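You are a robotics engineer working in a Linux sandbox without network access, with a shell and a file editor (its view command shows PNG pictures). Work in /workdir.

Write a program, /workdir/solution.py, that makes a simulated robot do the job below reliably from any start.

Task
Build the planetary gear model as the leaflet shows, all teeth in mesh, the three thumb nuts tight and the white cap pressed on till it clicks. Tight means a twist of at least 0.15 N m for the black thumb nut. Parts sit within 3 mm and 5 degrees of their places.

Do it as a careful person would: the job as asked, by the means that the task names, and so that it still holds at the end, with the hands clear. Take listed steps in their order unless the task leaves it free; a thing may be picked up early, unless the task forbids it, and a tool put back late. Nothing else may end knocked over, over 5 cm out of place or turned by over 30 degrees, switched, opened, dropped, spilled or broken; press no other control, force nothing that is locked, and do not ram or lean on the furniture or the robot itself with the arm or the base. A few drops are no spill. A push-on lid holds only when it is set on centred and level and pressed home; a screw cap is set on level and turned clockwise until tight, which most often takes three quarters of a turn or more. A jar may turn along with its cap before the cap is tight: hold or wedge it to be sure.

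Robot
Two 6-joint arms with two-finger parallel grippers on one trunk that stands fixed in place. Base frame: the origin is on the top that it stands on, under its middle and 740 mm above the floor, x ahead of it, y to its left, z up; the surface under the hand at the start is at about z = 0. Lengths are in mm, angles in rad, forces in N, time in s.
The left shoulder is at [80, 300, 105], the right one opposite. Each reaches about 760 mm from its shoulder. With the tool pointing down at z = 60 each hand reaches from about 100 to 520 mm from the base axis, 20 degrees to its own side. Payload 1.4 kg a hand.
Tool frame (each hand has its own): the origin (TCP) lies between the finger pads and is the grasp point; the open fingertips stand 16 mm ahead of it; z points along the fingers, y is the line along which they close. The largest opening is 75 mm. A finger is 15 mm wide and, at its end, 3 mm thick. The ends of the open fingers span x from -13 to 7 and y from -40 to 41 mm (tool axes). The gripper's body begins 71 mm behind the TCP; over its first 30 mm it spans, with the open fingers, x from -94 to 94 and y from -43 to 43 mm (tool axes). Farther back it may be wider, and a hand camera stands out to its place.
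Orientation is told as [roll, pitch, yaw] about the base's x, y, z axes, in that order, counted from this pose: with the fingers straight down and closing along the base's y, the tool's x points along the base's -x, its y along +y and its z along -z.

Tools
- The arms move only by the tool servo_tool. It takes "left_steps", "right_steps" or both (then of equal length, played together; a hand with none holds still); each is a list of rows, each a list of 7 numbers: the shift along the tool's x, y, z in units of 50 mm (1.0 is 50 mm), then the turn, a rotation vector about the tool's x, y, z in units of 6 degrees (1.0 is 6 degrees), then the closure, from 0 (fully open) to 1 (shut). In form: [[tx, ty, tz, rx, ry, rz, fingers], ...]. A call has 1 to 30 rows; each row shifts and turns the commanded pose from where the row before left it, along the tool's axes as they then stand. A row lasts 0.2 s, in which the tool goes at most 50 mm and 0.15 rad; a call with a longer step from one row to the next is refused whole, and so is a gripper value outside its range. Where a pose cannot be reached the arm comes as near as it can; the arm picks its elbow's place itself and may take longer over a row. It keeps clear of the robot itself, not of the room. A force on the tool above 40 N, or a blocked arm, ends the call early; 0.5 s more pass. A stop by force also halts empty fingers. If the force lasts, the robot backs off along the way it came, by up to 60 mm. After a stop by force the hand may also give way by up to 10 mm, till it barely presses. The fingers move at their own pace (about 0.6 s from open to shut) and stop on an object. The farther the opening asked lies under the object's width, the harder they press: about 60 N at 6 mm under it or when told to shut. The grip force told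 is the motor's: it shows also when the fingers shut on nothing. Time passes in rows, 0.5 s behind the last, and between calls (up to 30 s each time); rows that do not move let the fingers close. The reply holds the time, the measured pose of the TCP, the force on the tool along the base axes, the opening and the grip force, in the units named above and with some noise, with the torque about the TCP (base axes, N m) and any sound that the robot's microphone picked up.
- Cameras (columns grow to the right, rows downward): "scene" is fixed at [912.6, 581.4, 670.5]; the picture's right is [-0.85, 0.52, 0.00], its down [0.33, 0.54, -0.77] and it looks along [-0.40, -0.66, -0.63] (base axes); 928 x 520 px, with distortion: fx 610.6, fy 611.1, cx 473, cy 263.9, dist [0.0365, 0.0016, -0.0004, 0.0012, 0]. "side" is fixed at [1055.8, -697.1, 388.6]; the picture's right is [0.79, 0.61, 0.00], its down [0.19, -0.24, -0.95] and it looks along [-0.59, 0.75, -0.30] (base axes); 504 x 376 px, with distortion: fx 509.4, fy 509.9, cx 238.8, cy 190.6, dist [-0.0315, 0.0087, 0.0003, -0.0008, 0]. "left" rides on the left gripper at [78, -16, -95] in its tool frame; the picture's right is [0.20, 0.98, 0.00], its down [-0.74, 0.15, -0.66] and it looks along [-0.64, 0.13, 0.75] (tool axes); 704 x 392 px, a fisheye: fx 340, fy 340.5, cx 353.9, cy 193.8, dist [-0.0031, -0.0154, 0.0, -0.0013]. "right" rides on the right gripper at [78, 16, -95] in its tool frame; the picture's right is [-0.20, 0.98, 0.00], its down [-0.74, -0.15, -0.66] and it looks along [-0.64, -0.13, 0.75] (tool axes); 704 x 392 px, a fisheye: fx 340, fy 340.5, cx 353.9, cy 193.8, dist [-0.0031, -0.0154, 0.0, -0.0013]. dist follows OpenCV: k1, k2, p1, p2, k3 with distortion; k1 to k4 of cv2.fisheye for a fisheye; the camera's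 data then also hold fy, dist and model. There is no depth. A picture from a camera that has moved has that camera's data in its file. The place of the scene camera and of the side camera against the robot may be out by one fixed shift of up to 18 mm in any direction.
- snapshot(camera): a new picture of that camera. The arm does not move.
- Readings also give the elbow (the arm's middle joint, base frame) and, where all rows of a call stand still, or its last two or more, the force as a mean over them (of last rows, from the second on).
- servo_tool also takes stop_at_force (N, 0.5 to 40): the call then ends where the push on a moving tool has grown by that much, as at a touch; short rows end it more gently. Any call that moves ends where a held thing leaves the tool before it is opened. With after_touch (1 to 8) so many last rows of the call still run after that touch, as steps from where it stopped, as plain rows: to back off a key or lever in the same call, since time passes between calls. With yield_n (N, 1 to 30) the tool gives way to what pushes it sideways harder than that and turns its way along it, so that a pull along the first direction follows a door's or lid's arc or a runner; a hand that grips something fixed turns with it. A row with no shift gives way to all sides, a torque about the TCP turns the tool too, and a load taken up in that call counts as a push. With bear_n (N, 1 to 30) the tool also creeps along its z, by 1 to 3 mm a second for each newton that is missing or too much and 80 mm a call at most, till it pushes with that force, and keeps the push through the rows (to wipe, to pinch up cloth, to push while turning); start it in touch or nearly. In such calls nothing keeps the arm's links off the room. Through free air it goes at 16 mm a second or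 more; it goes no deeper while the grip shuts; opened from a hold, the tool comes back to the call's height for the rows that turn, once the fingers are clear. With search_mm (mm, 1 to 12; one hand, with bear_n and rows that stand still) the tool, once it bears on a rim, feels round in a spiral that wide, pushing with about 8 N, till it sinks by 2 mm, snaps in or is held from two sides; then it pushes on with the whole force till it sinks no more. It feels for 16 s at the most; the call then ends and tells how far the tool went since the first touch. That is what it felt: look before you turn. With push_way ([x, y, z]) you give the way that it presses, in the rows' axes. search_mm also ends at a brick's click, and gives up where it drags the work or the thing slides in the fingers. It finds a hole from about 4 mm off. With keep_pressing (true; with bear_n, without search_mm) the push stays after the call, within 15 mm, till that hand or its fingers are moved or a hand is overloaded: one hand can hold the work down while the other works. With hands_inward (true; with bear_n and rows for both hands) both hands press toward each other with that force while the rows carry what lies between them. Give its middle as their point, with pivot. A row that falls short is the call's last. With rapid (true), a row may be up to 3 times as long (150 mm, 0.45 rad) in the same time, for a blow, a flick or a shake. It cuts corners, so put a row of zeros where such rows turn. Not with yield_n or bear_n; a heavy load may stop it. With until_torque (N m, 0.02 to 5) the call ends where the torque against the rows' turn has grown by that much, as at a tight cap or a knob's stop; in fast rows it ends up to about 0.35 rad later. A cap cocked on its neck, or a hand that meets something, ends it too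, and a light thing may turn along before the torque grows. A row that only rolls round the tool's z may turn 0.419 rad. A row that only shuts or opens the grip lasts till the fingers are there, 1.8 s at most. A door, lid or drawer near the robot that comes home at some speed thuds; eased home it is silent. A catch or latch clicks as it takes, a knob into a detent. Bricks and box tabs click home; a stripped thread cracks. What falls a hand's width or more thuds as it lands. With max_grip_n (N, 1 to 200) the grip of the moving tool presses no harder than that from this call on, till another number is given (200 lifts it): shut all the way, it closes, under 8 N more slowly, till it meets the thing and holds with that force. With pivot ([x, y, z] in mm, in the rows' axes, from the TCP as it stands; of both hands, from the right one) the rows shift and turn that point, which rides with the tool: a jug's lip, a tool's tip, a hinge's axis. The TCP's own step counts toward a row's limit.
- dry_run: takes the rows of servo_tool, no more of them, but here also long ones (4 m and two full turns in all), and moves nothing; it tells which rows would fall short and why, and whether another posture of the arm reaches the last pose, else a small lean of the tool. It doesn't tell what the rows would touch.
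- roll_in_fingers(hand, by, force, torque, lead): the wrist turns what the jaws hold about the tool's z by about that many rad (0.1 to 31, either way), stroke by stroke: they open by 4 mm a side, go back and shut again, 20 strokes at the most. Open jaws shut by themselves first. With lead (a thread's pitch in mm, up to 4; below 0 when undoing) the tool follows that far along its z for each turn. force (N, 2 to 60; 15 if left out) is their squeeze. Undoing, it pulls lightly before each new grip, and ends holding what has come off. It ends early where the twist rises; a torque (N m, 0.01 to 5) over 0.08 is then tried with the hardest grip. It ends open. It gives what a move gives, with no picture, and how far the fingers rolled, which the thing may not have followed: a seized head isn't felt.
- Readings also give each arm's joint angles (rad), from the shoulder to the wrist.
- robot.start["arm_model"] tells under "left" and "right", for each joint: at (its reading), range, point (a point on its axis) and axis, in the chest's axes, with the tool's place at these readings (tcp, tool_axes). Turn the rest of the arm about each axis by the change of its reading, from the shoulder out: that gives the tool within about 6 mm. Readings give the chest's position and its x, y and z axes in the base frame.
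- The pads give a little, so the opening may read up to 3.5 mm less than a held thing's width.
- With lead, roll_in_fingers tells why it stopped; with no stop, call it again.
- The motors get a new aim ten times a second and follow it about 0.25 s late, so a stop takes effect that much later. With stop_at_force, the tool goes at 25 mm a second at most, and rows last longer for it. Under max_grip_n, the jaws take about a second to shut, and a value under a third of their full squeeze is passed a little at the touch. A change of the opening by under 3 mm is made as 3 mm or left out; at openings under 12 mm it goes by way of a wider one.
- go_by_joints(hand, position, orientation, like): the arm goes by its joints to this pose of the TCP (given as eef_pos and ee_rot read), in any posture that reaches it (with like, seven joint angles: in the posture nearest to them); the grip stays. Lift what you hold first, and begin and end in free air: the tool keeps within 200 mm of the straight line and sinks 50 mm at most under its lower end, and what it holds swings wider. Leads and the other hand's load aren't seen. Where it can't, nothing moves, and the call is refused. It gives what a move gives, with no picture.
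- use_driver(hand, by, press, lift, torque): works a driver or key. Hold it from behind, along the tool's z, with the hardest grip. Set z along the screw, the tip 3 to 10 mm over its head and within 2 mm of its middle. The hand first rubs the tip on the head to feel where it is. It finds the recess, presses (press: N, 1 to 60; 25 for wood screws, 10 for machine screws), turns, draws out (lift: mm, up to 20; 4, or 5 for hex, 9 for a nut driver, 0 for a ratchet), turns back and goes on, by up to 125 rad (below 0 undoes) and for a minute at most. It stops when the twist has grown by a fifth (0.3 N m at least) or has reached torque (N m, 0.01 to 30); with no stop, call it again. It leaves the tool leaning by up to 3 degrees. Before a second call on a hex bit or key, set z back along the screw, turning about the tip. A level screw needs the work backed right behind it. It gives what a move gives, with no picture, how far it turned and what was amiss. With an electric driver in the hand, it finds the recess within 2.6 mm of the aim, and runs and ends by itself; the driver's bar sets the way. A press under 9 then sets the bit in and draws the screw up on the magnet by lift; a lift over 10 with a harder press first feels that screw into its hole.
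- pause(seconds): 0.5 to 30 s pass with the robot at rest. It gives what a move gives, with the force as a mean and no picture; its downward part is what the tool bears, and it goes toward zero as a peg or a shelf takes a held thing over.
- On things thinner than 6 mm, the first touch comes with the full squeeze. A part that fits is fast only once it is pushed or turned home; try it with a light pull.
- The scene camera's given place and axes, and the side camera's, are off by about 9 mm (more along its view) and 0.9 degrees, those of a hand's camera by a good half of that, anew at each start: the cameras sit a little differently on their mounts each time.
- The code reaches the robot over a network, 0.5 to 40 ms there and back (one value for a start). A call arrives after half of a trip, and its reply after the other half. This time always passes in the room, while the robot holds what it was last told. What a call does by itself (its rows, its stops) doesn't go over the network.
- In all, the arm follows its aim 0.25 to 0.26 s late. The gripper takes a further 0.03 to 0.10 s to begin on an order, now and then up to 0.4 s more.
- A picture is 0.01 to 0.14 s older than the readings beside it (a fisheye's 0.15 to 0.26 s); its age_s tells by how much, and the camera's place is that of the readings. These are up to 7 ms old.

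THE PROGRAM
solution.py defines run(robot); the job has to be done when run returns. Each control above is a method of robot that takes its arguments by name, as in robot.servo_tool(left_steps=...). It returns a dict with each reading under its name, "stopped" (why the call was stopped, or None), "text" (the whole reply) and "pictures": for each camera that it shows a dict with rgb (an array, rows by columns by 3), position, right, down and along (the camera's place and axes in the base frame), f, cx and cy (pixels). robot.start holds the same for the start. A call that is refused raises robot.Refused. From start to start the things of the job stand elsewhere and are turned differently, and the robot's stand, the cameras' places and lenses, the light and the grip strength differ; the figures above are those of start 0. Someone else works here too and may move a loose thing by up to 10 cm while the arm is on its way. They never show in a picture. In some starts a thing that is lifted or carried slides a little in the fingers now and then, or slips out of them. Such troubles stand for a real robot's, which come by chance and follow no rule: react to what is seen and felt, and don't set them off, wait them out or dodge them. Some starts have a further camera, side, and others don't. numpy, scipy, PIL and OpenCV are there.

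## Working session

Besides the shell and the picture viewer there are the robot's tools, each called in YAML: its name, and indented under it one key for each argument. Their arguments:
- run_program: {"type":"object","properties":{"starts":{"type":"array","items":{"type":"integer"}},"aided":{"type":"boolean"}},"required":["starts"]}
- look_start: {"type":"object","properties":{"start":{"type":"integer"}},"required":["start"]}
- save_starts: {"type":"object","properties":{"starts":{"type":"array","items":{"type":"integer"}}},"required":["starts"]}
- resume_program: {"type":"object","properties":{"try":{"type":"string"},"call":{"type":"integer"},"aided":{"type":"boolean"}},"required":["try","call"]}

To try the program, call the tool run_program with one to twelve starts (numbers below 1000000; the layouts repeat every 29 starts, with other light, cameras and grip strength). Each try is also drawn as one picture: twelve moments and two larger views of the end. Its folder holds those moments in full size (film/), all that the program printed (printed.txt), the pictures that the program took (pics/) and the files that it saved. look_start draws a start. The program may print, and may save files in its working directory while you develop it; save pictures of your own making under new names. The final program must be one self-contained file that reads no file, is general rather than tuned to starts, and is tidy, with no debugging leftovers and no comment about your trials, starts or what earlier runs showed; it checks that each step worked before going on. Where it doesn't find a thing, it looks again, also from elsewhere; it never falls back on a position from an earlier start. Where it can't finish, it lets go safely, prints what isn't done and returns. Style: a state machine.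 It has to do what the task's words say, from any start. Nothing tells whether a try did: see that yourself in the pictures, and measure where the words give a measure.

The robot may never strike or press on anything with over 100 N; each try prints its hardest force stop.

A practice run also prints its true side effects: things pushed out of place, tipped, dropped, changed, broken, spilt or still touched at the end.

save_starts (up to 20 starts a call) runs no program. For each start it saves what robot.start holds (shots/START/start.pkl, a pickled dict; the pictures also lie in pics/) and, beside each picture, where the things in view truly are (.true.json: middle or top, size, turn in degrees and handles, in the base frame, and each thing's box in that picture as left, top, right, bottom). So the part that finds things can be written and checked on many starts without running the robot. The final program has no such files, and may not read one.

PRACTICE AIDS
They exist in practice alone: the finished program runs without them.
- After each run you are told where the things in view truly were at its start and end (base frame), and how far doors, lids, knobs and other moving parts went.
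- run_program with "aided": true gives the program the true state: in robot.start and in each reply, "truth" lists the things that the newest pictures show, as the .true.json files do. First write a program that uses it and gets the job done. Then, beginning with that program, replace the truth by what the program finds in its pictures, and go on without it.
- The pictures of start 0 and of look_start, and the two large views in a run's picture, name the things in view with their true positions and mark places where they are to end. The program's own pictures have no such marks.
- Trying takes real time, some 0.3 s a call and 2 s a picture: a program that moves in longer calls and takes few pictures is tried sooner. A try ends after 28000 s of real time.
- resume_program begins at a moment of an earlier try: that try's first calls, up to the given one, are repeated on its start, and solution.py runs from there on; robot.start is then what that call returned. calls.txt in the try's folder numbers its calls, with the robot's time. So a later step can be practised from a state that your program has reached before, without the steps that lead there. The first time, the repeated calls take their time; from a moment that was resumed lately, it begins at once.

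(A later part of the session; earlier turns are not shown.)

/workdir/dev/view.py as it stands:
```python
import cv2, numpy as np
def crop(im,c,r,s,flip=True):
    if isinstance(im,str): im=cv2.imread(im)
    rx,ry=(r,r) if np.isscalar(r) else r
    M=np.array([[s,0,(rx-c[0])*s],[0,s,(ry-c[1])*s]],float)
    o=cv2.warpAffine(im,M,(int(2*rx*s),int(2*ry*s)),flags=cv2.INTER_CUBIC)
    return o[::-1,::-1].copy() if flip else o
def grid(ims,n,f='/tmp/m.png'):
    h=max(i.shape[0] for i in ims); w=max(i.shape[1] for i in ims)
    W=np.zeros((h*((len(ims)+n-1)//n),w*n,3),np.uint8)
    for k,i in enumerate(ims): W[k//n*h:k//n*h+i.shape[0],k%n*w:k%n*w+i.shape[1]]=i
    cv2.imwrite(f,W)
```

```bash
cd /workdir; cat dev/dv.py dev/ov.py dev/lag.py; cat runs/014_start0/solution.py | tail -120; ls runs/014_start0
```

```text
import sys,os,pickle,time,glob,io; sys.path.insert(0,'/workdir/dev')
import sol
from sol import *
np.set_printoptions(precision=2,suppress=True,linewidth=200)
NAMES={id(v):k for k,v in vars(sol).items() if isinstance(v,(Shape,Part,Blob))}
def pp(T): return '%s r%s'%(T[:3,3],turn_of(T[:3,:3])/DEG)
def sd(c): return np.sqrt(np.diag(c))/np.array([1,1,1,DEG,DEG,DEG])
def errs(a): return '%s %s | %s %s'%(a.errors[:3],a.errors[3:9]/DEG,a.errors[9:12],a.errors[12:]/DEG)
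class P(pickle.Pickler):
    def persistent_id(s,o):
        if isinstance(o,Log): return 'robot'
        return NAMES.get(id(o))
class U(pickle.Unpickler):
    robot=None
    def persistent_load(s,k): return s.robot if k=='robot' else getattr(sol,k)
def dump(o,f): P(f).dump(o); f.flush()
def load(f,robot=None):
    u=U(open(f,'rb') if isinstance(f,str) else f); u.robot=robot; return u.load()
def loadall(name):
    out=[]
    with open(name,'rb') as f:
        while True:
            try: out.append(load(f))
            except (EOFError,pickle.UnpicklingError): return out
class Log:
    """wraps the robot, keeps every reply (without pixels)"""
    def __init__(s,robot,n=0,budget=1e9):
        s.r=robot; s.start=robot.start; s.Refused=robot.Refused; s.f=open('log.pkl','wb'); s.n=n; s.t0=time.time(); s.budget=budget; s.time=0; s.truth=None
    def __getattr__(s,name):
        if name.startswith('__'): raise AttributeError(name)
        def f(**kw):
            if time.time()-s.t0>s.budget: raise SystemError('dev budget')
            t=time.time(); o=getattr(s.r,name)(**kw); s.n+=1; s.time=o.get('time_s',s.time); s.truth=o.get('truth',s.truth)
            e={k:v for k,v in o.items() if k!='pictures'}; e['real']=time.time()-t
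            dump((s.n,name,kw,e),s.f)
            for l in o.get('text','').split('\n'):
                if name!='snapshot' and l.strip() and not l.startswith(('left_','right_','time_s','chest','left joints','right joints','stops so','truth')): print('  [%d] %s'%(s.n,l[:220]))
            for p in o.get('pictures',{}).values(): p['call']=s.n
            return o
        return f
FITS=[None]
def hook():
    FITS[0]=open('fits.pkl','wb'); os.makedirs('im',exist_ok=True)
    init,track,blank=View.__init__,View.track,View.blank_fingers
    def i2(s,pic,pose=None):
        init(s,pic,pose); s.call=pic.get('call',0); s.meta={k:v for k,v in pic.items() if k!='rgb'}; s.fingers=None
        cv2.imwrite('im/%04d.png'%s.call,np.asarray(pic['rgb'])[...,::-1])
    def b2(s,tool,opening): blank(s,tool,opening); s.fingers=(inv(s.pose)@tool,opening)
    def t2(s,shape,pose,cover,others=(),*a,**k):
        f=track(s,shape,pose,cover,others,*a,**k)
        dump(dict(call=s.call,meta=s.meta,cam=s.pose,fingers=s.fingers,shape=shape if id(shape) in NAMES else None,start=pose,cover=cover,others=[o for o in others if id(o[0]) in NAMES],args=(a,k),fit=f),FITS[0])
        d=step_between(pose,f.pose); print('    #%d %s %.2f/%d %s d%s %s'%(s.call,NAMES.get(id(shape),'?'),f.support,f.count,f.pose[:3,3],d[:3],d[3:]/DEG)); return f
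    View.__init__,View.track,View.blank_fingers=i2,t2,b2
    settle=Arm.settle
    def s2(a,goal,*x,**k):
        n=a.robot.n; ok=settle(a,goal,*x,**k); m=a.miss(goal,a.joints)[0]; print('    settle',ok,a.robot.n-n,m[:3],m[3:]/DEG,'q2 %.2f'%a.joints[2]); return ok
    Arm.settle=s2
    sight=Builder.sight
    def g2(b,*x,**k):
        v=sight(b,*x,**k); T=inv(b.base)@b.arm.tool@b.held; print('   => off',b.offset(),'tip',T[:2,2]/DEG,'yaw %.1f'%(wrap(yaw_of(T)-b.yaw)/DEG),'F',b.arm.force,'w',b.arm.opening,truth(b)); return v
    Builder.sight=g2
def truth(b):
    tr=b.robot.truth
    if not tr or b.job is None: return ''
    base=[t for t in tr if 'base' in t['name']]; key={'hand wheel':'wheel','white cap':'cap','carrier':'carrier'}.get(b.job.part.name,b.job.part.name)
    c=[t for t in tr if key in t['name']]
    if not c or not base: return ''
    B=np.array(base[0]['centre']); s=B[:2]+b.job.slot; t=min(c,key=lambda t:norm(t['centre'][:2]-s))
    return 'TRUE %s z %.1f yaw %s tilt %s base %s'%(t['centre'][:2]-s,t['foot_top_z'][0]-base[0]['foot_top_z'][0]-PLATE_TOP,t['yaw'],t['tilt'],B)
def viewof(run,r):
    pic=dict(r['meta']); pic['rgb']=cv2.imread('%s/im/%04d.png'%(run,r['call']))[...,::-1]; v=View(pic,r['cam'])
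    if r['fingers'] is not None: v.blank_fingers(r['cam']@r['fingers'][0],r['fingers'][1])
    return v
def drive(robot,setup=None,ckpt=None,budget=1e9,state=None,stop=None):
    r=Log(robot,budget=budget); hook(); os.makedirs('ck',exist_ok=True)
    if ckpt: r.n,name,b=load(ckpt,r); st=getattr(b,state or name)
    else: b=Builder(r); st=b.survey
    if setup: setup(b)
    try:
        while st:
            with open('ck/%04d_%s.pkl'%(r.n,st.__name__),'wb') as f: dump((r.n,st.__name__,b),f)
            print('## %d %s %s t=%.0f real=%.0f'%(r.n,st.__name__,'%s %s'%(b.job.part.name,b.job.slot) if b.job else '',r.time,time.time()-r.t0),flush=True)
            if stop and stop(b,st.__name__): break
            st=b.advance(st) if hasattr(b,'advance') else st()
    except Exception as e:
        import traceback; print(traceback.format_exc()[-500:])
    print('END call',r.n,'t=%.0f real=%.0f'%(r.time,time.time()-r.t0)); print(' '*1500)
    return b
def startno(): return int(os.getcwd().split('start')[-1])
"""ov.py RUN call call ... [-z zoom] : overlays of the fits made in these pictures"""
from dv import *
from view import grid
def overlay(run,recs,s=2,box=None,last=False,dots=True):
    v=viewof(run,recs[0]); im=cv2.resize(np.clip(v.rgb[...,::-1],0,255).astype('u1'),None,fx=s,fy=s,interpolation=cv2.INTER_CUBIC)
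    for r in recs:
        if r['shape'] is None or not dots: continue
        v.pose=r['cam']; e=v.edges_of(r['shape'],r['fit'].pose,r['others'])
        if len(e):
            for u in (v.project(carry(r['fit'].pose,e[:,:3]))+.5)*s-.5: cv2.circle(im,(int(u[0]*16),int(u[1]*16)),int(7*s**.7+3),(255,0,255) if r['shape'] is PLATE else (0,255,0) if r['shape'] in(RING,BEARING,WHEEL,NUT) else (0,0,255),-1,cv2.LINE_AA,4)
    if v.fisheye: im=im[::-1,::-1]
    if box: im=im[int(box[1]*s):int(box[3]*s),int(box[0]*s):int(box[2]*s)]
    im=im.copy(); cv2.putText(im,str(recs[0]['call']),(4,18),0,.6,(0,255,255),2); return im
if __name__=='__main__':
    import argparse; A=argparse.ArgumentParser(); A.add_argument('run'); A.add_argument('calls',type=int,nargs='+'); A.add_argument('-z',type=float,default=2); A.add_argument('-b',default='200,90,500,340'); A.add_argument('-n',type=int,default=3); A.add_argument('-r',action='store_true'); a=A.parse_args()
    run=glob.glob('/workdir/runs/'+a.run)[0]; R=loadall(run+'/fits.pkl'); box=None if a.b=='all' else list(map(int,a.b.split(',')))
    grid([overlay(run,[r for r in R if r['call']==c],a.z,box,dots=not a.r) for c in a.calls],a.n)
from dv import *
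class R: pass
def cmds(run,side,ck=None):
    """yield n,kw,q_before,commands,q_after"""
    L=loadall(run+'/log.pkl'); n0,_,b=load(sorted(glob.glob(run+'/ck/*'))[0]); a=[x for x in b.arms if x.side==side][0]; a.errors=np.zeros(15)
    T=a.chain(a.aim)[0]; q=a.aim.copy()
    for n,name,kw,o in L:
        if name=='snapshot': continue
        C=[]; q0=a.joints.copy()
        for r in kw.get(side+'_steps',[]):
            T=nudged(T,np.r_[np.array(r[:3])*50,np.array(r[3:6])*6*DEG]); q=a.joints_for(T,q); C.append(q)
        a.read(o)
        if o['stopped'] and C: q=a.joints.copy(); T=a.chain(q)[0]
        yield n,name,kw,q0,np.array(C),a.joints.copy(),o
if __name__=='__main__':
    I=lambda v:' '.join('%5.0f'%(x*1000) for x in v)
    for n,name,kw,q0,C,q,o in cmds(sys.argv[1],sys.argv[2]):
        if not int(sys.argv[3])<=n<=int(sys.argv[4]): continue
        if len(C)==2 and kw.get('rapid'): print(n,'P pulse',I(C[0]-q0+SAG),'| moved',I(q-q0))
        elif len(C)>2: print(n,'M%2d lag '%len(C),I(C[-2]-q+SAG),'| moved',I(q-q0),'| lastv',I(C[-3]-C[-4]) if len(C)>3 else '')
        elif name=='pause' and np.abs(q-q0).max()>.0008: print(n,'  pause drift',I(q-q0))
import sys; sys.path.insert(0,'/workdir/dev')
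from dv import *
def screw_nut(b):
    a=b.arm; mid=b.yaw; now=0
    def turn(to):
        nonlocal now
        z=b.offset()[2]-(1 if a.opening<25 else 0); G=[]
        for t in np.linspace(now,to,int(abs(to-now)/6)+2)[1:]:
            b.yaw=mid+t*DEG; G.append(b.tool_for(z))
        a.move(*G,stride=36); now=to; m=a.miss(G[-1],a.joints)[0]; print('   turned',to,m[:3],m[3:]/DEG,'M',a.moment,'F',a.force,'w',a.opening)
    for k in range(14):
        turn(-35)
        if k%2==0 or k<4: b.sight()
        a.grip(34); turn(35); a.grip(0,20)
    return b.let_go
Builder.screw_nut=screw_nut
def run(robot):
    n=startno()
    def setup(b):
        S=b.steps
        if n==1: b.steps=[S[4],S[5][:1]]
        if n==2: b.steps=[S[0][:1],S[1],S[6],S[7]]
        if n==3: b.steps=[S[0][1:2],S[2][2:],S[3]]
        if n==4: b.steps=[S[5][:1]]
        if n in(2,):
            f=Builder.take_stock
            def take_stock(s):
                t=s.steps; s.steps=leaflet_steps(); r=f(s); s.steps=t; s.loose=[(p,T) for p,T in s.loose if T[1,3]>0]; return r
            Builder.take_stock=take_stock
    drive(robot,setup,budget=1200)
calls.txt
ck
film
film.png
fits.pkl
im
log.pkl
pics
printed.txt
solution.py
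```

View /workdir/start0/pics/000_scene.png

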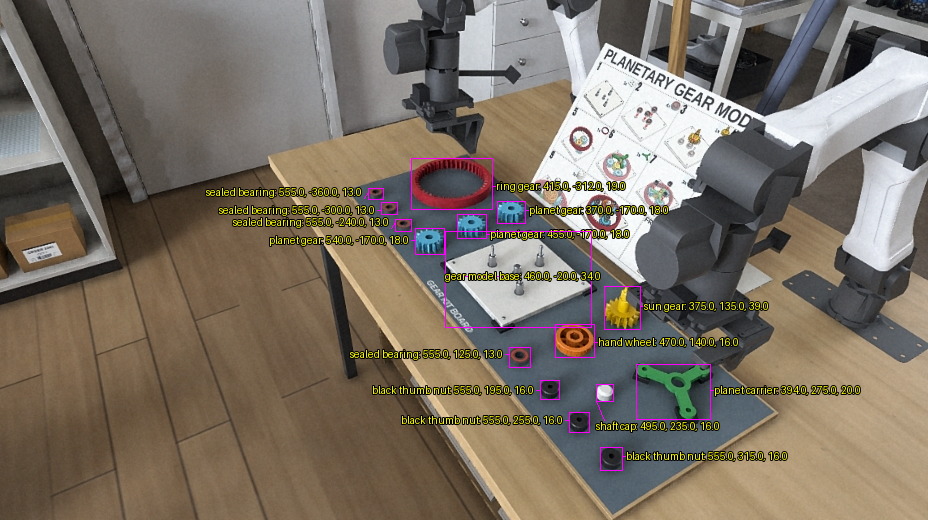

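```bash
cd /workdir; for s in 1 4; do echo "=== $s"; grep -v '^ *$' runs/014_start$s/printed.txt | cut -c1-200 | awk '/find_part/{f=1} f' | head -150; done
```

```text
=== 1
## 57 find_part carrier [0 0] t=94 real=120
    #60 CARRIER 0.69/254 [397.28 263.74  20.09] d[-1.67 -3.53  3.09] [ 0.12 -0.28  9.54]
## 60 take_part carrier [0 0] t=99 real=126
    #63 CARRIER 0.68/194 [396.32 263.7   20.01] d[ 0.45  0.85 -0.07] [-0.22 -0.46  0.25]
    settle True 2 [-0.66 -0.92 -2.01] [ 0.07 -0.61 -0.14] q2 2.12
    settle True 1 [-0.91 -0.95 -0.14] [ 0.05 -0.72 -0.14] q2 2.15
    #71 CARRIER 0.78/138 [397.69 264.78  33.17] d[ 0.99 -0.27 -0.12] [ 0.28 -0.33 -0.08]
## 71 carry_part carrier [0 0] t=112 real=143
    #74 PLATE 0.86/331 [452.48 -36.21  17.76] d[ 0.08  0.7  -0.64] [ 0.02 -0.1  -0.02]
    #74 CARRIER 0.81/139 [454.47 -38.18  97.57] d[0.19 0.23 0.14] [ 0.12 -0.12  0.05]
   => off [ 2.02 -1.78 79.67] tip [-0.49  0.89] yaw -0.5 F [-2.   2.5 -1.6] w 12.8 TRUE [-7. -2.] z 76.6 yaw 89.0 tilt 1 base [460. -20.  34.]
## 74 thread_part carrier [0 0] t=117 real=151
    settle False 5 [-0.59 -1.01  1.34] [ 0.39 -0.62  0.01] q2 0.85
    #83 PLATE 0.87/334 [452.73 -35.07  18.73] d[0.32 1.84 0.33] [-0.04 -0.14  0.01]
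    #83 CARRIER 0.86/138 [451.96 -33.86  63.96] d[0.04 0.15 0.01] [ 0.09 -0.17  0.26]
   => off [-0.69  1.44 45.34] tip [ 1.13 -0.65] yaw 0.3 F [-0.2 -1.1 -1.3] w 12.8 TRUE [-10.   2.] z 42.6 yaw 90.0 tilt 1 base [460. -20.  34.]
## 83 line_up carrier [0 0] t=126 real=166
    settle False 10 [-0.35 -0.95  1.16] [-0.19 -0.43  0.08] q2 0.93
    #95 PLATE 0.85/331 [452.84 -35.26  18.41] d[0.44 1.65 0.01] [ 0.   -0.03  0.05]
    #95 CARRIER 0.77/139 [452.95 -34.18  69.76] d[0.03 0.02 0.01] [-0.   -0.01 -0.16]
   => off [ 0.17  1.29 51.38] tip [ 0.41 -0.19] yaw -0.3 F [ 2.8 -1.9  0.8] w 12.8 TRUE [-9.  1.] z 49.6 yaw 90.0 tilt 0 base [460. -20.  34.]
    settle False 10 [-0.84 -0.44 -0.46] [ 0.35 -0.2   0.34] q2 0.93
    #107 PLATE 0.89/331 [452.91 -34.93  18.25] d[ 0.5   1.98 -0.15] [ 0.12 -0.01  0.16]
    #107 CARRIER 0.73/139 [453.1  -35.43  71.74] d[0.09 0.41 0.2 ] [ 0.08 -0.04  0.  ]
   => off [ 0.24 -0.18 53.49] tip [0.3  0.45] yaw -0.4 F [ 1.  -0.8  0.6] w 12.8 TRUE [-8.  0.] z 50.6 yaw 89.0 tilt 1 base [460. -20.  34.]
## 107 push_home carrier [0 0] t=147 real=196
    #110 PLATE 0.84/336 [452.63 -35.26  17.2 ] d[ 0.23  1.65 -1.2 ] [0.1  0.08 0.11]
    #110 CARRIER 0.80/139 [453.14 -35.27  58.82] d[-0.2  -0.4  -0.53] [ 0.52 -0.38  0.08]
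   => off [ 0.44  0.24 41.48] tip [0.07 1.04] yaw -0.3 F [ 0.7 -1.7  6.8] w 12.8 TRUE [-9.  0.] z 38.6 yaw 90.0 tilt 1 base [460. -20.  34.]
    #113 PLATE 0.84/335 [450.61 -36.72  15.31] d[-1.78  0.17 -3.09] [ 0.06  0.34 -0.05]
    #113 CARRIER 0.83/138 [451.92 -36.66  56.55] d[ 0.05 -0.26 -0.4 ] [ 0.17 -1.78 -0.06]
   => off [ 0.85  0.13 40.92] tip [0.45 0.04] yaw -0.3 F [ 3.  -2.7 18.5] w 12.8 TRUE [-8.  0.] z 39.6 yaw 90.0 tilt 0 base [460. -20.  34.]
    #117 PLATE 0.84/335 [452.32 -35.81  18.92] d[-0.08  1.09  0.52] [ 0.01 -0.03  0.  ]
    #117 CARRIER 0.76/142 [452.62 -35.75  60.03] d[0.43 0.53 0.23] [ 0.17 -0.16  0.25]
   => off [ 0.28  0.2  41.16] tip [ 0.66 -0.02] yaw -0.0 F [-0.2 -0.8  0. ] w 12.8 TRUE [-8.  0.] z 39.6 yaw 90.0 tilt 0 base [460. -20.  34.]
## 117 let_go carrier [0 0] t=159 real=244
    #121 PLATE 0.88/286 [453.72 -36.12  18.82] d[1.33 0.79 0.42] [-0.01 -0.05  0.09]
    #121 CARRIER 0.69/240 [453.32 -35.91  60.7 ] d[-0.48 -0.52  0.68] [ 0.17  0.18 -0.19]
## 121 choose_job carrier [0 0] t=163 real=251
## 121 find_part thumb nut [-45.   0.] t=163 real=251
    #124 NUT 0.65/91 [548.86 178.73   9.78] d[12.47 -0.36  0.78] [-0.02  0.12  0.  ]
## 124 take_part thumb nut [-45.   0.] t=168 real=255
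    #127 NUT 0.81/91 [549.52 178.13   8.58] d[ 0.66 -0.6  -1.2 ] [0.02 0.22 0.  ]
    settle True 3 [ 0.06 -0.99 -0.34] [-0.37  0.   -0.72] q2 1.05
    settle False 3 [ 0.02 -0.74  1.9 ] [-0.19 -0.26 -0.52] q2 1.08
    #138 NUT 0.79/56 [549.62 179.51  17.54] d[-0.27  1.31 -0.09] [-0.   0.5 -0. ]
## 138 carry_part thumb nut [-45.   0.] t=183 real=279
    #141 PLATE 0.81/278 [453.08 -37.7   19.05] d[ 0.7  -0.79  0.65] [ 0.06 -0.08  0.1 ]
    #141 NUT 0.67/55 [406.36 -34.53  72.54] d[0.02 0.06 0.05] [ 0.25 -0.05  0.  ]
   => off [-1.56  2.78 53.59] tip [ 0.13 -0.26] yaw 0.0 F [ 0.6 -1.3  1.5] w 22.4 TRUE [-2.  3.] z 53.6 yaw 59.0 tilt 0 base [460. -20.  34.]
## 141 thread_part thumb nut [-45.   0.] t=188 real=286
    #144 PLATE 0.83/281 [452.45 -37.72  18.8 ] d[ 0.07 -0.81  0.4 ] [0.05 0.03 0.1 ]
    #144 NUT 0.70/56 [408.78 -37.04  68.42] d[-0.27  0.01  0.11] [ 0.02  0.04 -0.  ]
   => off [ 1.36  0.31 49.63] tip [-0.43  0.33] yaw 0.2 F [-0.4 -0.1  0.9] w 22.4 TRUE [1. 1.] z 49.6 yaw 59.0 tilt 1 base [460. -20.  34.]
## 144 line_up thumb nut [-45.   0.] t=190 real=291
    settle False 10 [-1.    0.27 -3.72] [-0.1  -0.02 -0.1 ] q2 1.10
    #156 PLATE 0.79/296 [452.08 -37.71  18.97] d[-0.3  -0.81  0.57] [ 0.1  -0.03  0.09]
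    #156 NUT 0.69/55 [408.7  -37.43  64.04] d[ 0.1   0.21 -0.  ] [ 0.38  0.16 -0.  ]
   => off [ 1.65 -0.03 45.13] tip [ 0.02 -0.42] yaw 0.1 F [-3.3  2.7 -1.6] w 22.4 TRUE [ 1. -0.] z 45.6 yaw 59.0 tilt 0 base [460. -20.  34.]
    settle False 10 [-0.92  0.1  -3.64] [-0.09  0.07  0.01] q2 1.12
    #168 PLATE 0.83/298 [452.62 -37.13  19.  ] d[ 0.24 -0.22  0.6 ] [ 0.05 -0.03  0.21]
    #168 NUT 0.71/56 [407.94 -37.18  64.17] d[-0.23  0.17  0.08] [ 0.33  0.23 -0.  ]
   => off [ 0.37 -0.28 45.23] tip [-0.02 -0.47] yaw -0.1 F [-2.7  2.6 -2.3] w 22.4 TRUE [ 0. -0.] z 45.6 yaw 59.0 tilt 1 base [460. -20.  34.]
    settle False 10 [-1.18  1.46 -3.78] [0.09 0.14 0.16] q2 1.12
    #180 PLATE 0.84/297 [452.4  -37.7   19.03] d[ 0.02 -0.79  0.63] [ 0.02 -0.01  0.12]
    #180 NUT 0.67/55 [408.54 -38.24  64.35] d[-0.28  0.03  0.17] [ 0.08  0.01 -0.  ]
   => off [ 1.18 -0.89 45.36] tip [-0.19  0.01] yaw -0.1 F [-1.7  1.2 -1.6] w 22.4 TRUE [ 1. -1.] z 45.6 yaw 59.0 tilt 1 base [460. -20.  34.]
    settle False 10 [-1.26  0.95 -3.88] [ 0.13  0.09 -0.2 ] q2 1.12
    #192 PLATE 0.79/296 [452.43 -37.35  19.2 ] d[ 0.05 -0.44  0.8 ] [ 0.06 -0.09  0.17]
    #192 NUT 0.67/55 [408.52 -38.03  64.54] d[-0.26  0.04  0.14] [ 0.06  0.03 -0.  ]
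   => off [ 1.16 -0.92 45.45] tip [-0.06  0.08] yaw 0.2 F [ 2.7 -1.6  2.1] w 22.4 TRUE [ 1. -1.] z 45.6 yaw 59.0 tilt 1 base [460. -20.  34.]
    settle False 10 [-1.09  0.61 -3.85] [-0.02  0.01  0.06] q2 1.12
    #204 PLATE 0.80/296 [452.2  -37.35  19.11] d[-0.19 -0.45  0.71] [ 0.09 -0.01  0.06]
    #204 NUT 0.65/55 [408.28 -37.68  64.57] d[-0.2  -0.03  0.1 ] [-0.03  0.13 -0.  ]
   => off [ 1.1  -0.63 45.51] tip [ 0.04 -0.  ] yaw 0.0 F [-1.4  0.8  0.1] w 22.4 TRUE [ 1. -1.] z 45.6 yaw 59.0 tilt 1 base [460. -20.  34.]
## 204 push_home thumb nut [-45.   0.] t=243 real=491
    #207 PLATE 0.79/292 [452.27 -36.96  18.27] d[-0.12 -0.06 -0.13] [0.19 0.04 0.14]
    #207 NUT 0.55/55 [408.59 -37.52  63.72] d[-0.06 -0.04 -0.  ] [-0.13  0.1  -0.  ]
   => off [ 1.32 -0.72 45.42] tip [-1.05  1.2 ] yaw -0.0 F [-2.1  1.8  3.8] w 22.4 TRUE [ 1. -1.] z 44.6 yaw 59.0 tilt 3 base [460. -20.  34.]
    #211 PLATE 0.81/290 [452.6  -37.13  18.92] d[ 0.21 -0.22  0.52] [ 0.04 -0.03  0.12]
    #211 NUT 0.64/55 [408.85 -37.56  64.81] d[-0.25  0.04  0.15] [-0.06  0.03 -0.  ]
   => off [ 1.31 -0.71 45.94] tip [-1.02  1.24] yaw 0.0 F [-2.1  2.4 -2.1] w 22.4 TRUE [ 2. -1.] z 45.6 yaw 59.0 tilt 3 base [460. -20.  34.]
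## 211 screw_nut thumb nut [-45.   0.] t=250 real=514
   turned -35 [-1.99 -0.84 -5.81] [ 0.15  1.   -0.73] M [ 0.   -0.07  0.06] F [-7.4  4.4 -2.3] w 22.4
    #214 PLATE 0.86/275 [451.23 -38.13  18.4 ] d[-1.15 -1.23 -0.  ] [-0.09  0.   -0.05]
    #214 NUT 0.54/56 [409.75 -35.94  69.76] d[-0.27 -0.29  0.16] [-0.22  0.1   0.  ]
   => off [ 3.43  1.68 51.35] tip [-0.83  0.  ] yaw 0.9 F [-6.9  4.7 -2.4] w 22.4 TRUE [4. 1.] z 50.6 yaw 25.0 tilt 2 base [460. -20.  34.]
   turned 35 [-2.76 -1.33 -7.03] [0.87 0.71 0.52] M [-0.03  0.02 -0.06] F [-2.9  4.4 -0.7] w 34.4
  [217] stopped in row 1 (left hand): the held thing left the tool; the commanded pose is now the measured one
             ~~~~~~^^^^^^
  File "/workdir/dev/sol.py", line 696, in grip
    self.play([self.aim] * (6 if force < 200 else 2), opening, max_grip_n=force)
    ~~~~~~~~~^^^^^^^^^^^^^^^^^^^^^^^^^^^^^^^^^^^^^^^^^^^^^^^^^^^^^^^^^^^^^^^^^^^
  File "/workdir/dev/sol.py", line 602, in play
    raise Trouble(f"the {self.side} arm was stopped: {reply['stopped']}")
sol.Trouble: the left arm was stopped: stopped in row 1 (left hand): the held thing left the tool; the commanded pose is now the measured one
END call 217 t=260 real=527
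=== 4
## 56 find_part thumb nut [-45.   0.] t=93 real=116
    #59 NUT 0.73/91 [553.29 328.51   9.6 ] d[10.52  1.28  0.6 ] [-0.1   0.39  0.  ]
## 59 take_part thumb nut [-45.   0.] t=98 real=121
    #62 NUT 0.66/91 [553.66 330.15   7.92] d[ 0.37  1.64 -1.68] [0.03 0.15 0.  ]
    settle True 2 [ 0.71  0.74 -0.06] [-0.5  -0.99  0.19] q2 1.12
    settle True 0 [-0.72  1.02  0.4 ] [-0.27 -0.31  0.23] q2 1.17
    #69 NUT 0.61/62 [556.46 330.62  16.41] d[ 1.79 -0.28 -1.77] [0.33 0.28 0.  ]
## 69 carry_part thumb nut [-45.   0.] t=110 real=138
    #72 PLATE 0.82/284 [458.65 -12.49  19.22] d[-0.11 -0.72  0.82] [0.16 0.01 0.07]
    #72 NUT 0.61/62 [411.39 -10.41  80.71] d[ 0.2   0.17 -0.07] [ 0.23 -0.28 -0.  ]
   => off [-2.22  2.02 61.63] tip [-0.95  0.83] yaw -0.3 F [-1.   0.   1.5] w 23.0 TRUE [-4.  3.] z 62.6 yaw 46.0 tilt 1 base [460. -20.  34.]
## 72 thread_part thumb nut [-45.   0.] t=115 real=147
    #75 PLATE 0.80/315 [458.58 -11.63  19.25] d[-0.19  0.14  0.85] [0.15 0.07 0.03]
    #75 NUT 0.69/61 [412.57 -10.59  66.73] d[ 0.03  0.05 -0.06] [0.02 0.09 0.  ]
   => off [-1.02  1.11 47.6 ] tip [-0.14  0.1 ] yaw -0.1 F [-1.   1.7 -0.9] w 23.0 TRUE [-3.  2.] z 49.6 yaw 46.0 tilt 0 base [460. -20.  34.]
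## 75 line_up thumb nut [-45.   0.] t=118 real=152
    settle True 7 [-0.21 -0.15 -0.11] [-0.11 -0.33 -0.09] q2 1.08
    #84 PLATE 0.79/310 [458.52 -11.17  19.2 ] d[-0.25  0.6   0.8 ] [0.03 0.08 0.13]
    #84 NUT 0.63/62 [413.71 -11.67  60.27] d[ 0.2  -0.04 -0.05] [ 0.03 -0.09  0.  ]
   => off [ 0.12 -0.38 41.16] tip [ 0.22 -0.16] yaw -0.0 F [ 1.8 -2.6  1.1] w 23.0 TRUE [-2.  1.] z 42.6 yaw 46.0 tilt 0 base [460. -20.  34.]
## 84 push_home thumb nut [-45.   0.] t=126 real=164
    #87 PLATE 0.82/306 [457.84 -11.28  19.32] d[-0.93  0.49  0.92] [0.06 0.07 0.05]
    #87 NUT 0.69/62 [414.7  -12.51  49.81] d[-0.01  0.02  0.  ] [ 0.05 -0.02 -0.  ]
   => off [ 1.67 -1.15 30.57] tip [-0.27  0.05] yaw 0.0 F [ 4.9 -4.7  3.2] w 23.0 TRUE [ 0. -0.] z 32.6 yaw 46.0 tilt 0 base [460. -20.  34.]
    #91 PLATE 0.83/306 [457.9  -11.74  19.29] d[-0.86  0.03  0.89] [ 0.07  0.1  -0.03]
    #91 NUT 0.63/62 [414.61 -12.85  49.78] d[ 0.03 -0.03  0.  ] [ 0.19 -0.08  0.  ]
   => off [ 1.57 -1.16 30.54] tip [-0.51 -0.  ] yaw 0.1 F [-1.   1.1 -1.5] w 23.0 TRUE [ 0. -0.] z 32.6 yaw 46.0 tilt 0 base [460. -20.  34.]
## 91 screw_nut thumb nut [-45.   0.] t=132 real=191
   turned -35 [ 0.07  1.97 -1.01] [ 0.32  0.35 -0.24] M [-0.06 -0.05  0.1 ] F [-1.9  1.3 -3.3] w 23.0
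    #94 PLATE 0.88/330 [456.84 -11.63  18.95] d[-1.92  0.13  0.55] [-0.29  0.28 -0.1 ]
    #94 NUT 0.69/62 [413.46 -14.14  49.6 ] d[ 0.19  0.08 -0.16] [-0.25  0.29 -0.  ]
   => off [ 1.25 -2.7  30.51] tip [-0.29 -0.21] yaw 0.3 F [ 0.9 -1.3 -1.4] w 23.0 TRUE [ 0. -0.] z 32.6 yaw 11.0 tilt 0 base [460. -20.  34.]
   turned 35 [-3.42 -0.33 -6.59] [0.94 0.66 0.36] M [-0.08 -0.03 -0.03] F [-4.   4.3 -1.3] w 34.0
   turned -35 [-0.97  3.79 -0.46] [ 0.78  0.8  -0.22] M [ 0.   -0.07  0.09] F [-4.8  2.2  0. ] w 23.0
    #100 PLATE 0.86/329 [457.05 -11.8   18.47] d[-1.71 -0.03  0.07] [-0.18  0.02 -0.03]
    #100 NUT 0.46/67 [412.93 -12.6   53.2 ] d[-3.09 -0.29 -2.59] [ 0.05  0.38 -0.  ]
    #100 NUT 0.64/77 [412.79 -12.43  49.95] d[-3.35 -0.42 -5.84] [-0.85  2.21 -0.02]
   => off [ 0.49 -0.78 31.45] tip [ 0.62 -1.2 ] yaw 0.1 F [-6.   2.6 -0.7] w 23.0 TRUE [ 0. -0.] z 32.6 yaw -58.0 tilt 0 base [460. -20.  34.]
   turned 35 [-0.84 -1.5  -5.33] [0.75 0.62 0.58] M [-0.05  0.02 -0.03] F [-2.3  3.4 -1.8] w 34.0
   turned -35 [-0.43  0.48 -6.89] [ 0.4   1.13 -0.46] M [-0.02 -0.08  0.05] F [-4.8  2.7 -1.6] w 0.0
    #106 PLATE 0.87/335 [457.37 -12.06  18.42] d[-1.39 -0.29  0.02] [-0.19  0.07 -0.06]
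 "/workdir/dev/dv.py", line 60, in g2
    v=sight(b,*x,**k); T=inv(b.base)@b.arm.tool@b.held; print('   => off',b.offset(),'tip',T[:2,2]/DEG,'yaw %.1f'%(wrap(yaw_of(T)-b.yaw)/DEG),'F',b.arm.force,'w',b.arm.opening,truth(b)); return v
  File "/workdir/dev/sol.py", line 1077, in sight
    self.see_held(view, 1)
    ~~~~~~~~~~~~~^^^^^^^^^
  File "/workdir/dev/sol.py", line 1058, in see_held
    raise Trouble(f"the {part.name} is not in the fingers")
sol.Trouble: the thumb nut is not in the fingers
END call 106 t=161 real=267
```

```bash
cd /workdir; for s in 2 3; do echo "=== $s"; grep -v '^ *$' runs/014_start$s/printed.txt | cut -c1-180 | awk '/carry_part/{f=1} f' | grep -v '^    #' | head -90; done
```

```text
=== 2
## 73 carry_part bearing [0 0] t=114 real=152
   => off [ 2.78 -0.15 61.08] tip [-0.69  0.77] yaw -0.6 F [-9.7  7.  -5.2] w 26.6 TRUE [ 3. -1.] z 60.6 yaw 71.0 tilt 1 base [460. -20.  34.]
## 76 thread_part bearing [0 0] t=118 real=160
   => off [ 2.48 -0.81 17.08] tip [0.08 0.16] yaw 0.0 F [ 0.8 -0.5 -1.1] w 26.6 TRUE [ 3. -1.] z 16.6 yaw 71.0 tilt 0 base [460. -20.  34.]
## 79 line_up bearing [0 0] t=122 real=168
    settle False 10 [-0.12 -0.23 -1.38] [-0.37 -0.49 -0.1 ] q2 0.84
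   => off [-0.56 -0.6  20.26] tip [ 0.39 -0.3 ] yaw -0.1 F [-2.4  2.3 -2.2] w 26.6 TRUE [ 0. -1.] z 19.6 yaw 71.0 tilt 1 base [460. -20.  34.]
    settle False 10 [-4.03  3.3  -6.77] [ 0.46  0.5  -0.12] q2 0.81
   => off [ 3.8  -3.69 25.07] tip [-0.51  0.35] yaw 0.2 F [-6.3  4.8 -2.1] w 26.6 TRUE [ 4. -4.] z 24.6 yaw 71.0 tilt 0 base [460. -20.  34.]
    settle False 10 [0.06 0.64 0.86] [-0.46 -0.7   0.08] q2 0.83
   => off [ 0.55  0.01 17.41] tip [ 0.27 -0.03] yaw 0.0 F [-4.5  3.6 -2.5] w 26.6 TRUE [1. 0.] z 16.6 yaw 71.0 tilt 1 base [460. -20.  34.]
    settle True 5 [-0.07  0.22 -0.33] [-0.36 -0.34  0.01] q2 0.81
   => off [ 0.49  0.48 18.98] tip [ 0.26 -0.24] yaw 0.1 F [-1.9  0.9 -1.9] w 26.6 TRUE [1. 0.] z 18.6 yaw 71.0 tilt 1 base [460. -20.  34.]
    settle True 2 [-0.05 -0.14 -0.84] [-0.47 -0.09 -0.  ] q2 0.82
   => off [ 0.17  0.05 19.06] tip [ 0.09 -0.45] yaw -0.0 F [-0.9 -0.6  0.2] w 26.6 TRUE [0. 0.] z 18.6 yaw 71.0 tilt 1 base [460. -20.  34.]
## 126 push_home bearing [0 0] t=164 real=235
   => off [ 0.1   0.07 13.62] tip [-0.24 -0.25] yaw -0.0 F [-1.1  0.9  2.2] w 26.6 TRUE [0. 0.] z 13.6 yaw 71.0 tilt 1 base [460. -20.  34.]
   => off [0.11 0.22 9.39] tip [-0.34 -0.36] yaw -0.0 F [ 2.8 -3.1 13. ] w 26.6 TRUE [0. 0.] z 8.6 yaw 71.0 tilt 1 base [460. -20.  34.]
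   => off [-0.08  0.31  2.1 ] tip [-0.15 -0.35] yaw 0.0 F [ 0.4 -0.7 18.8] w 26.6 TRUE [0. 0.] z 1.6 yaw 71.0 tilt 0 base [460. -20.  33.]
   => off [-0.34  0.41  2.16] tip [ 0.02 -0.02] yaw 0.1 F [ 0.1 -1.  25.5] w 26.6 TRUE [0. 0.] z 1.6 yaw 71.0 tilt 0 base [460. -20.  33.]
  [139] stopped in row 7 (left hand): the arm was blocked (hand on something outside); the commanded pose is now the measured one
^^^
  File "/workdir/dev/sol.py", line 652, in press
    self.play(list(np.linspace(self.aim, command, rows + 1)[1:]) + [command] * 2)
    ~~~~~~~~~^^^^^^^^^^^^^^^^^^^^^^^^^^^^^^^^^^^^^^^^^^^^^^^^^^^^^^^^^^^^^^^^^^^^
  File "/workdir/dev/sol.py", line 602, in play
    raise Trouble(f"the {self.side} arm was stopped: {reply['stopped']}")
sol.Trouble: the left arm was stopped: stopped in row 7 (left hand): the arm was blocked (hand on something outside); the commanded pose is now the measured one
END call 139 t=181 real=314
=== 3
## 71 carry_part bearing [-45.   0.] t=111 real=142
   => off [-1.85  0.42 48.83] tip [ 0.67 -0.49] yaw -1.0 F [ 2.7 -2.1  1.6] w 26.7 TRUE [-2. -0.] z 47.6 yaw 68.0 tilt 1 base [460. -20.  34.]
## 74 thread_part bearing [-45.   0.] t=115 real=150
    settle True 2 [ 0.59 -0.17  2.33] [-0.35 -0.26  0.63] q2 1.08
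   => off [ 0.17 -0.25 23.36] tip [ 0.06 -0.19] yaw -0.4 F [ 1.5 -1.9  0.1] w 26.7 TRUE [ 0. -1.] z 22.6 yaw 68.0 tilt 1 base [460. -20.  34.]
## 80 line_up bearing [-45.   0.] t=121 real=160
    settle True 1 [-0.3  -0.14  0.8 ] [-0.48 -0.15  0.31] q2 1.15
   => off [ 0.63  0.27 22.28] tip [ 0.11 -0.38] yaw -0.3 F [-2.1  1.1 -1.2] w 26.7 TRUE [ 1. -0.] z 21.6 yaw 68.0 tilt 1 base [460. -20.  34.]
    settle True 5 [ 0.22 -0.08 -0.03] [-0.17 -0.51 -0.  ] q2 1.15
   => off [-0.25 -0.11 22.72] tip [ 0.45 -0.09] yaw -0.0 F [-2.   1.6 -1.6] w 26.7 TRUE [ 0. -0.] z 21.6 yaw 68.0 tilt 1 base [460. -20.  34.]
## 90 push_home bearing [-45.   0.] t=130 real=175
   => off [ 0.17  0.02 16.81] tip [-0.35  0.56] yaw -0.1 F [ 3.4 -2.5  6.3] w 26.7 TRUE [ 0. -0.] z 16.6 yaw 68.0 tilt 0 base [460. -20.  34.]
   => off [ 0.22  0.12 14.83] tip [-0.34  0.59] yaw -0.1 F [ 3.  -2.4 15.5] w 26.7 TRUE [ 0. -0.] z 14.6 yaw 68.0 tilt 0 base [460. -20.  34.]
   => off [-0.24  0.18  6.89] tip [-0.21  0.35] yaw -0.0 F [-0.5  0.5 15.4] w 26.7 TRUE [ 0. -0.] z 6.6 yaw 68.0 tilt 0 base [460. -20.  34.]
   => off [-0.31  0.15  2.04] tip [0.07 0.19] yaw 0.1 F [-0.5  0.8 25. ] w 26.7 TRUE [ 1. -0.] z 1.6 yaw 68.0 tilt 0 base [460. -20.  33.]
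le "/workdir/dev/sol.py", line 1142, in push_home
    self.sight()
    ~~~~~~~~~~^^
  File "/workdir/dev/dv.py", line 60, in g2
    v=sight(b,*x,**k); T=inv(b.base)@b.arm.tool@b.held; print('   => off',b.offset(),'tip',T[:2,2]/DEG,'yaw %.1f'%(wrap(yaw_of(T)-b.yaw)/DEG),'F',b.arm.force,'w',b.arm.opening,trut
  File "/workdir/dev/sol.py", line 1075, in sight
    raise Trouble("the plate does not show in the hand's picture")
sol.Trouble: the plate does not show in the hand's picture
END call 105 t=147 real=266
```

```bash
cd /workdir; for r in 005_start0 006_start0 007_start0 008_start0 009_start0 010_start0 011_start0 012_start0 013_start0; do echo "=== $r $(wc -l < runs/$r/calls.txt) calls; $(grep -c search_mm runs/$r/solution.py) search_mm; $(grep -c bear_n runs/$r/solution.py) bear"; done; cat runs/006_start0/solution.py | tail -40; cat runs/007_start0/solution.py | tail -40
```

```text
=== 005_start0 176 calls; 0 search_mm; 0 bear
=== 006_start0 225 calls; 0 search_mm; 0 bear
=== 007_start0 45 calls; 0 search_mm; 0 bear
=== 008_start0 182 calls; 0 search_mm; 0 bear
=== 009_start0 20 calls; 0 search_mm; 0 bear
=== 010_start0 34 calls; 0 search_mm; 0 bear
=== 011_start0 70 calls; 0 search_mm; 0 bear
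=== 012_start0 72 calls; 0 search_mm; 0 bear
=== 013_start0 324 calls; 0 search_mm; 0 bear
import sys; sys.path.insert(0,'/workdir/dev')
from lab import *
def run(robot):
    r=Log(robot); R=A(r,'right'); np.set_printoptions(precision=1,suppress=True,linewidth=200)
    P=np.array([545,-300,70.]); R.go(P,20); R0_=R.cR.copy(); q0=R.qc.copy()
    def qq(): return (R.k.ik(R.p,R.R,R.q)[0]-q0)*1000
    def pause(): R.take(r.pause(seconds=.5))
    print('E repeat descent')
    for n,step in((1,25),(3,8),(10,2.5)):
        for i in range(3):
            R.line(P+(0,0,25),R0_,extra=1); R.line(P,R0_,step=step); a=R.p-P; pause(); print(step,a,R.p-P,qq())
    print('B stairs')
    for j in(1,2,3):
        out=[]
        for d in np.arange(1,17)*.005:
            q=q0.copy(); q[j]+=d*(-1 if j==1 else 1); R.joints(q); a=qq()[j]; pause(); out.append(f'{a:.0f}/{qq()[j]:.0f}')
        print(j,' '.join(out)); R.joints(q0)
    print('C pulses')
    for j in(1,2,3):
        for sg in(1,-1):
            out=[]
            for d in(.01,.015,.02,.025,.03,.035,.04,.045,.05,.05,.05,.06):
                q=q0.copy(); q[j]+=d*sg; R.play([R.k.fk(q),R.k.fk(q0)]); out.append(f'{R.p[0]-P[0]:.1f},{R.p[2]-P[2]:.1f}')
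            print(j,sg,' '.join(out))
    print('D iterate')
    for gain in(1,.5):
        R.line(P+(-20,20,25),R0_,extra=1); R.line(P,R0_)
        for i in range(10):
            print(gain,R.p-P,np.degrees(logm(R.R@R0_.T)),(R.qc-q0)*1000,qq())
            R.line(R.cp+gain*(P-R.p),expm(gain*logm(R0_@R.R.T))@R.cR)
    print('F dither')
    amp=np.array([.008,.03,.025,.03,.018,.014])
    for per in(1,2):
      for st in((-20,20,25),(20,-20,-15),(25,0,25)):
        R.line(P+st,R0_,extra=1); R.line(P,R0_)
        n=12; R.play([R.k.fk(q0+amp*(2.2 if per==1 else 1.6)*(1-.6*i/n)*(-1)**i) for i in range(n) for _ in range(per)]+[R.k.fk(q0)]); print(per,R.p-P,qq())
import sys; sys.path.insert(0,'/workdir/dev')
from lab import *
def run(robot):
    r=Log(robot); R=A(r,'right'); np.set_printoptions(precision=1,suppress=True,linewidth=200)
    P=np.array([530,-270,70.]); R.go(P,20); R0_=R.cR.copy(); q0=R.qc.copy()
    def qq(): return (R.k.ik(R.p,R.R,R.q)[0]-q0)*1000
    print('F dither')
    amp=np.array([.008,-.028,.023,.025,.016,.014])
    for per,a0,a1,n in((1,2.2,1.,16),(2,1.6,.8,12),(1,2.,1.3,24)):
      for st in((-20,20,25),(20,-20,-15),(25,0,25)):
        R.line(P+st,R0_,extra=1); R.line(P,R0_); b=R.p-P
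        R.play([R.k.fk(q0+amp*(a0+(a1-a0)*i/(n-1))*(-1)**i) for i in range(n) for _ in range(per)]+[R.k.fk(q0)],rapid=True); print(per,b,R.p-P,qq())
    print('press')
    P=np.array([520,-270,40.]); R.go(P,20,g=1); R.line(P,R.cR,extra=2); R0_=R.cR.copy(); q0=R.qc.copy()
    for dz in range(10,100,6):
        R.line(P-(0,0,dz),R0_,extra=2); q0=R.qc.copy(); print(dz,R.p-P,qq(),R.F,R.M*10)
        if R.o['stopped']: break
    print(R.o['text'])
    R.cp,R.cR=R.p.copy(),R.R.copy()
```

```bash
cd /workdir; cat solution.py; grep -v '^ *$' runs/015_start2/printed.txt | tail -40 | cut -c1-160
```

```text
import sys; sys.path.insert(0,'/workdir/dev')
from dv import *
I=lambda v:' '.join('%5.1f'%(x*1000) for x in v)
def run(robot):
    r=Log(robot); a=Arm(r,'left' if startno()%2==0 else 'right'); s=a.outwards; rng=np.random.default_rng(1)
    G=hand_pose((570,s*440,60),s*15,28); a.move(hand_pose((480,s*400,130),s*15,20),G)
    least=np.array([3,5,6,6,6,6])/1000; D=np.array([6,27,22,22,18,15])/1000
    for back,rows,up in((4,3,2),(8,4,2),(4,6,2)):
        corr=np.zeros(6); print('cfg',back,rows,up)
        for k in range(14):
            if k>=8 and k%2==0: T=frame(rng.normal(0,.7,3))@G
            elif k<8: T=G
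            q=a.joints_for(T); b=a.joints_for(raised(T,back))-q; sg=np.where(b>0,1,-1); 
            if k==0: sg0=sg
            sg=sg0; b=sg*np.maximum(np.abs(b),least)
            top=q+b+sg*D-SAG+corr
            path=[top]*up+[q+b*(1-(i+1)/rows)-sg*D-SAG+corr for i in range(rows)]; path+=[path[-1],q-SAG+corr]
            if k==7:
                a.play(path[:up]); print('    top',I(a.joints-q),' wanted',I(b),a.miss(T,a.joints)[0][:3]); path=path[up:]
            a.play(path,rapid=True); e=q-a.joints; m=a.miss(T,a.joints)[0]
            print(k,I(e),'|',m[:3],m[3:]/DEG)
            if k<3 or k>=8: corr+=e*(1 if k==0 else .8)
        print('corr',I(corr),'q2',q[2])
    print(' '*1500)
9   2.3  -8.7  -3.6   4.2   1.2   0.1 | [ 0.54 -0.92  5.27] [ 0.18 -0.43 -0.1 ]
10   0.6  -3.2  -1.3  -1.9  -0.2  -0.6 | [ 0.94 -0.08  2.17] [ 0.1  -0.35 -0.07]
11   1.5   8.6 -22.1  14.4  -0.5  -0.5 | [ 1.67 -0.4   1.76] [-0.02  0.05 -0.12]
12   1.1   3.9  15.3  -7.8   0.2   0.0 | [-1.69 -1.04 -6.4 ] [-0.16  0.63 -0.05]
13  -0.5   0.1   9.0  -5.3   0.1   0.1 | [-0.91  0.02 -2.59] [-0.05  0.21  0.03]
corr   3.2   4.6   6.4   0.4   2.5   1.9 q2 1.0597038862463495
cfg 8 4 2
0   1.3   3.0   6.4  -3.4   1.3   1.0 | [-0.66 -0.73 -3.38] [-0.05  0.34  0.01]
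1   0.5   2.9   0.5   4.8   0.6  -1.0 | [-1.29 -0.48 -2.  ] [-0.07  0.47 -0.06]
2   0.7   0.5   6.1  -5.5  -1.5  -3.0 | [-0.04 -0.48 -1.82] [-0.01  0.06 -0.23]
3   0.8   0.1 -11.8   6.3  -1.5   3.0 | [ 1.5  -0.39  3.33] [-0.07 -0.34  0.07]
4  -0.6   0.2  -0.1  -4.1  -1.7  -1.0 | [0.92 0.34 0.25] [ 0.   -0.24 -0.06]
5  -1.3   1.1 -16.4   8.7  -3.5   4.0 | [1.78 0.42 4.13] [-0.17 -0.44  0.18]
6  -1.7   0.9 -18.9   6.4  -3.3  -1.1 | [2.74 1.18 5.21] [ 0.04 -0.68 -0.04]
    top   3.7   2.8 -20.0  21.4   6.4   8.0  wanted   3.0   5.0 -32.1  31.9   6.0   6.0 [ 0.09  1.3  -3.54]
7  -1.5   0.7  -9.9   3.4  -3.4   3.0 | [1.44 0.5  2.6 ] [-0.16 -0.38  0.15]
8  -1.6   2.9 -14.5   3.8  -3.3   1.0 | [2.25 0.9  2.97] [-0.07 -0.48  0.06]
9  -0.7   1.2  -6.1   6.1  -3.6  -0.9 | [ 0.02 -0.2   0.93] [-0.17  0.02 -0.1 ]
10  -0.2  -1.8   8.7  -5.3  -1.2   2.9 | [-0.66 -0.43 -1.53] [-0.16  0.05  0.12]
11   0.5  -1.6  -1.5   1.3   0.5  -1.1 | [ 0.15 -0.1   1.19] [ 0.08 -0.08 -0.07]
12  -1.4   2.7  -1.2  -0.1   0.7  -2.9 | [-0.09  1.01 -1.01] [ 0.09  0.11 -0.05]
13  -0.1   3.0  10.5  -6.6   0.9  -0.9 | [-1.09 -0.02 -4.5 ] [-0.04  0.4  -0.01]
corr  -0.6  10.9   8.4  -4.5  -4.1  -3.7 q2 1.0555248675136326
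cfg 4 6 2
0   0.2   0.9  -5.8   7.5   1.7  -1.1 | [-0.47  0.13  0.89] [ 0.07  0.17 -0.02]
1  -1.2   0.7   0.1  -3.6  -1.5  -1.0 | [ 0.64  0.62 -0.1 ] [-0.   -0.17 -0.02]
2  -2.0   1.1   1.0  -1.8  -1.2  -1.1 | [-0.12  0.9  -0.78] [-0.04  0.01  0.03]
3  -0.7   0.7  -6.2   5.2  -1.7  -1.0 | [0.17 0.19 1.28] [-0.05 -0.03 -0.05]
4  -1.1   1.8  -4.0   3.8  -1.5  -1.0 | [-0.13  0.34  0.08] [-0.07  0.08 -0.03]
5  -2.0   2.3   6.4  -7.0  -1.2  -1.1 | [-0.23  0.89 -2.75] [-0.06  0.09  0.03]
6  -2.4   2.4 -11.0   5.6  -1.1  -1.1 | [0.86 1.39 1.96] [ 0.02 -0.17  0.05]
    top  -0.8  -3.4 -33.6  29.4  -1.5  -3.0  wanted  -3.0  -5.0 -15.7  15.8  -6.0  -6.0 [ -0.95  -0.57 -10.55]
7  -1.4   3.0  -7.8   4.4  -1.4  -1.0 | [0.53 0.7  0.72] [-0.04 -0.04 -0.01]
8  -3.0   3.0 -20.7  11.8  -1.5  -2.9 | [1.59 1.98 4.34] [ 0.09 -0.33 -0.01]
9  -1.3   9.6  19.8  -9.5   1.6  -1.0 | [ -2.9    0.23 -10.63] [-0.2   1.12  0.07]
10  -1.5   7.0  -9.9   0.6   0.7   1.3 | [ 1.59  1.31 -0.39] [ 0.04 -0.12  0.17]
11   0.2   6.8 -14.4   7.4   2.8  -0.7 | [1.22 0.72 0.68] [0.16 0.03 0.02]
12  -0.1  -4.4  -2.2   4.8   2.4   2.3 | [-0.47  0.26  2.59] [ 0.08 -0.08  0.19]
13   0.4  -4.2   5.9  -4.3   1.2   0.4 | [-0.19 -0.1   0.51] [ 0.09 -0.13  0.03]
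corr  -6.6  16.7 -22.2  11.9   5.3  -3.2 q2 1.0781664389919277
```

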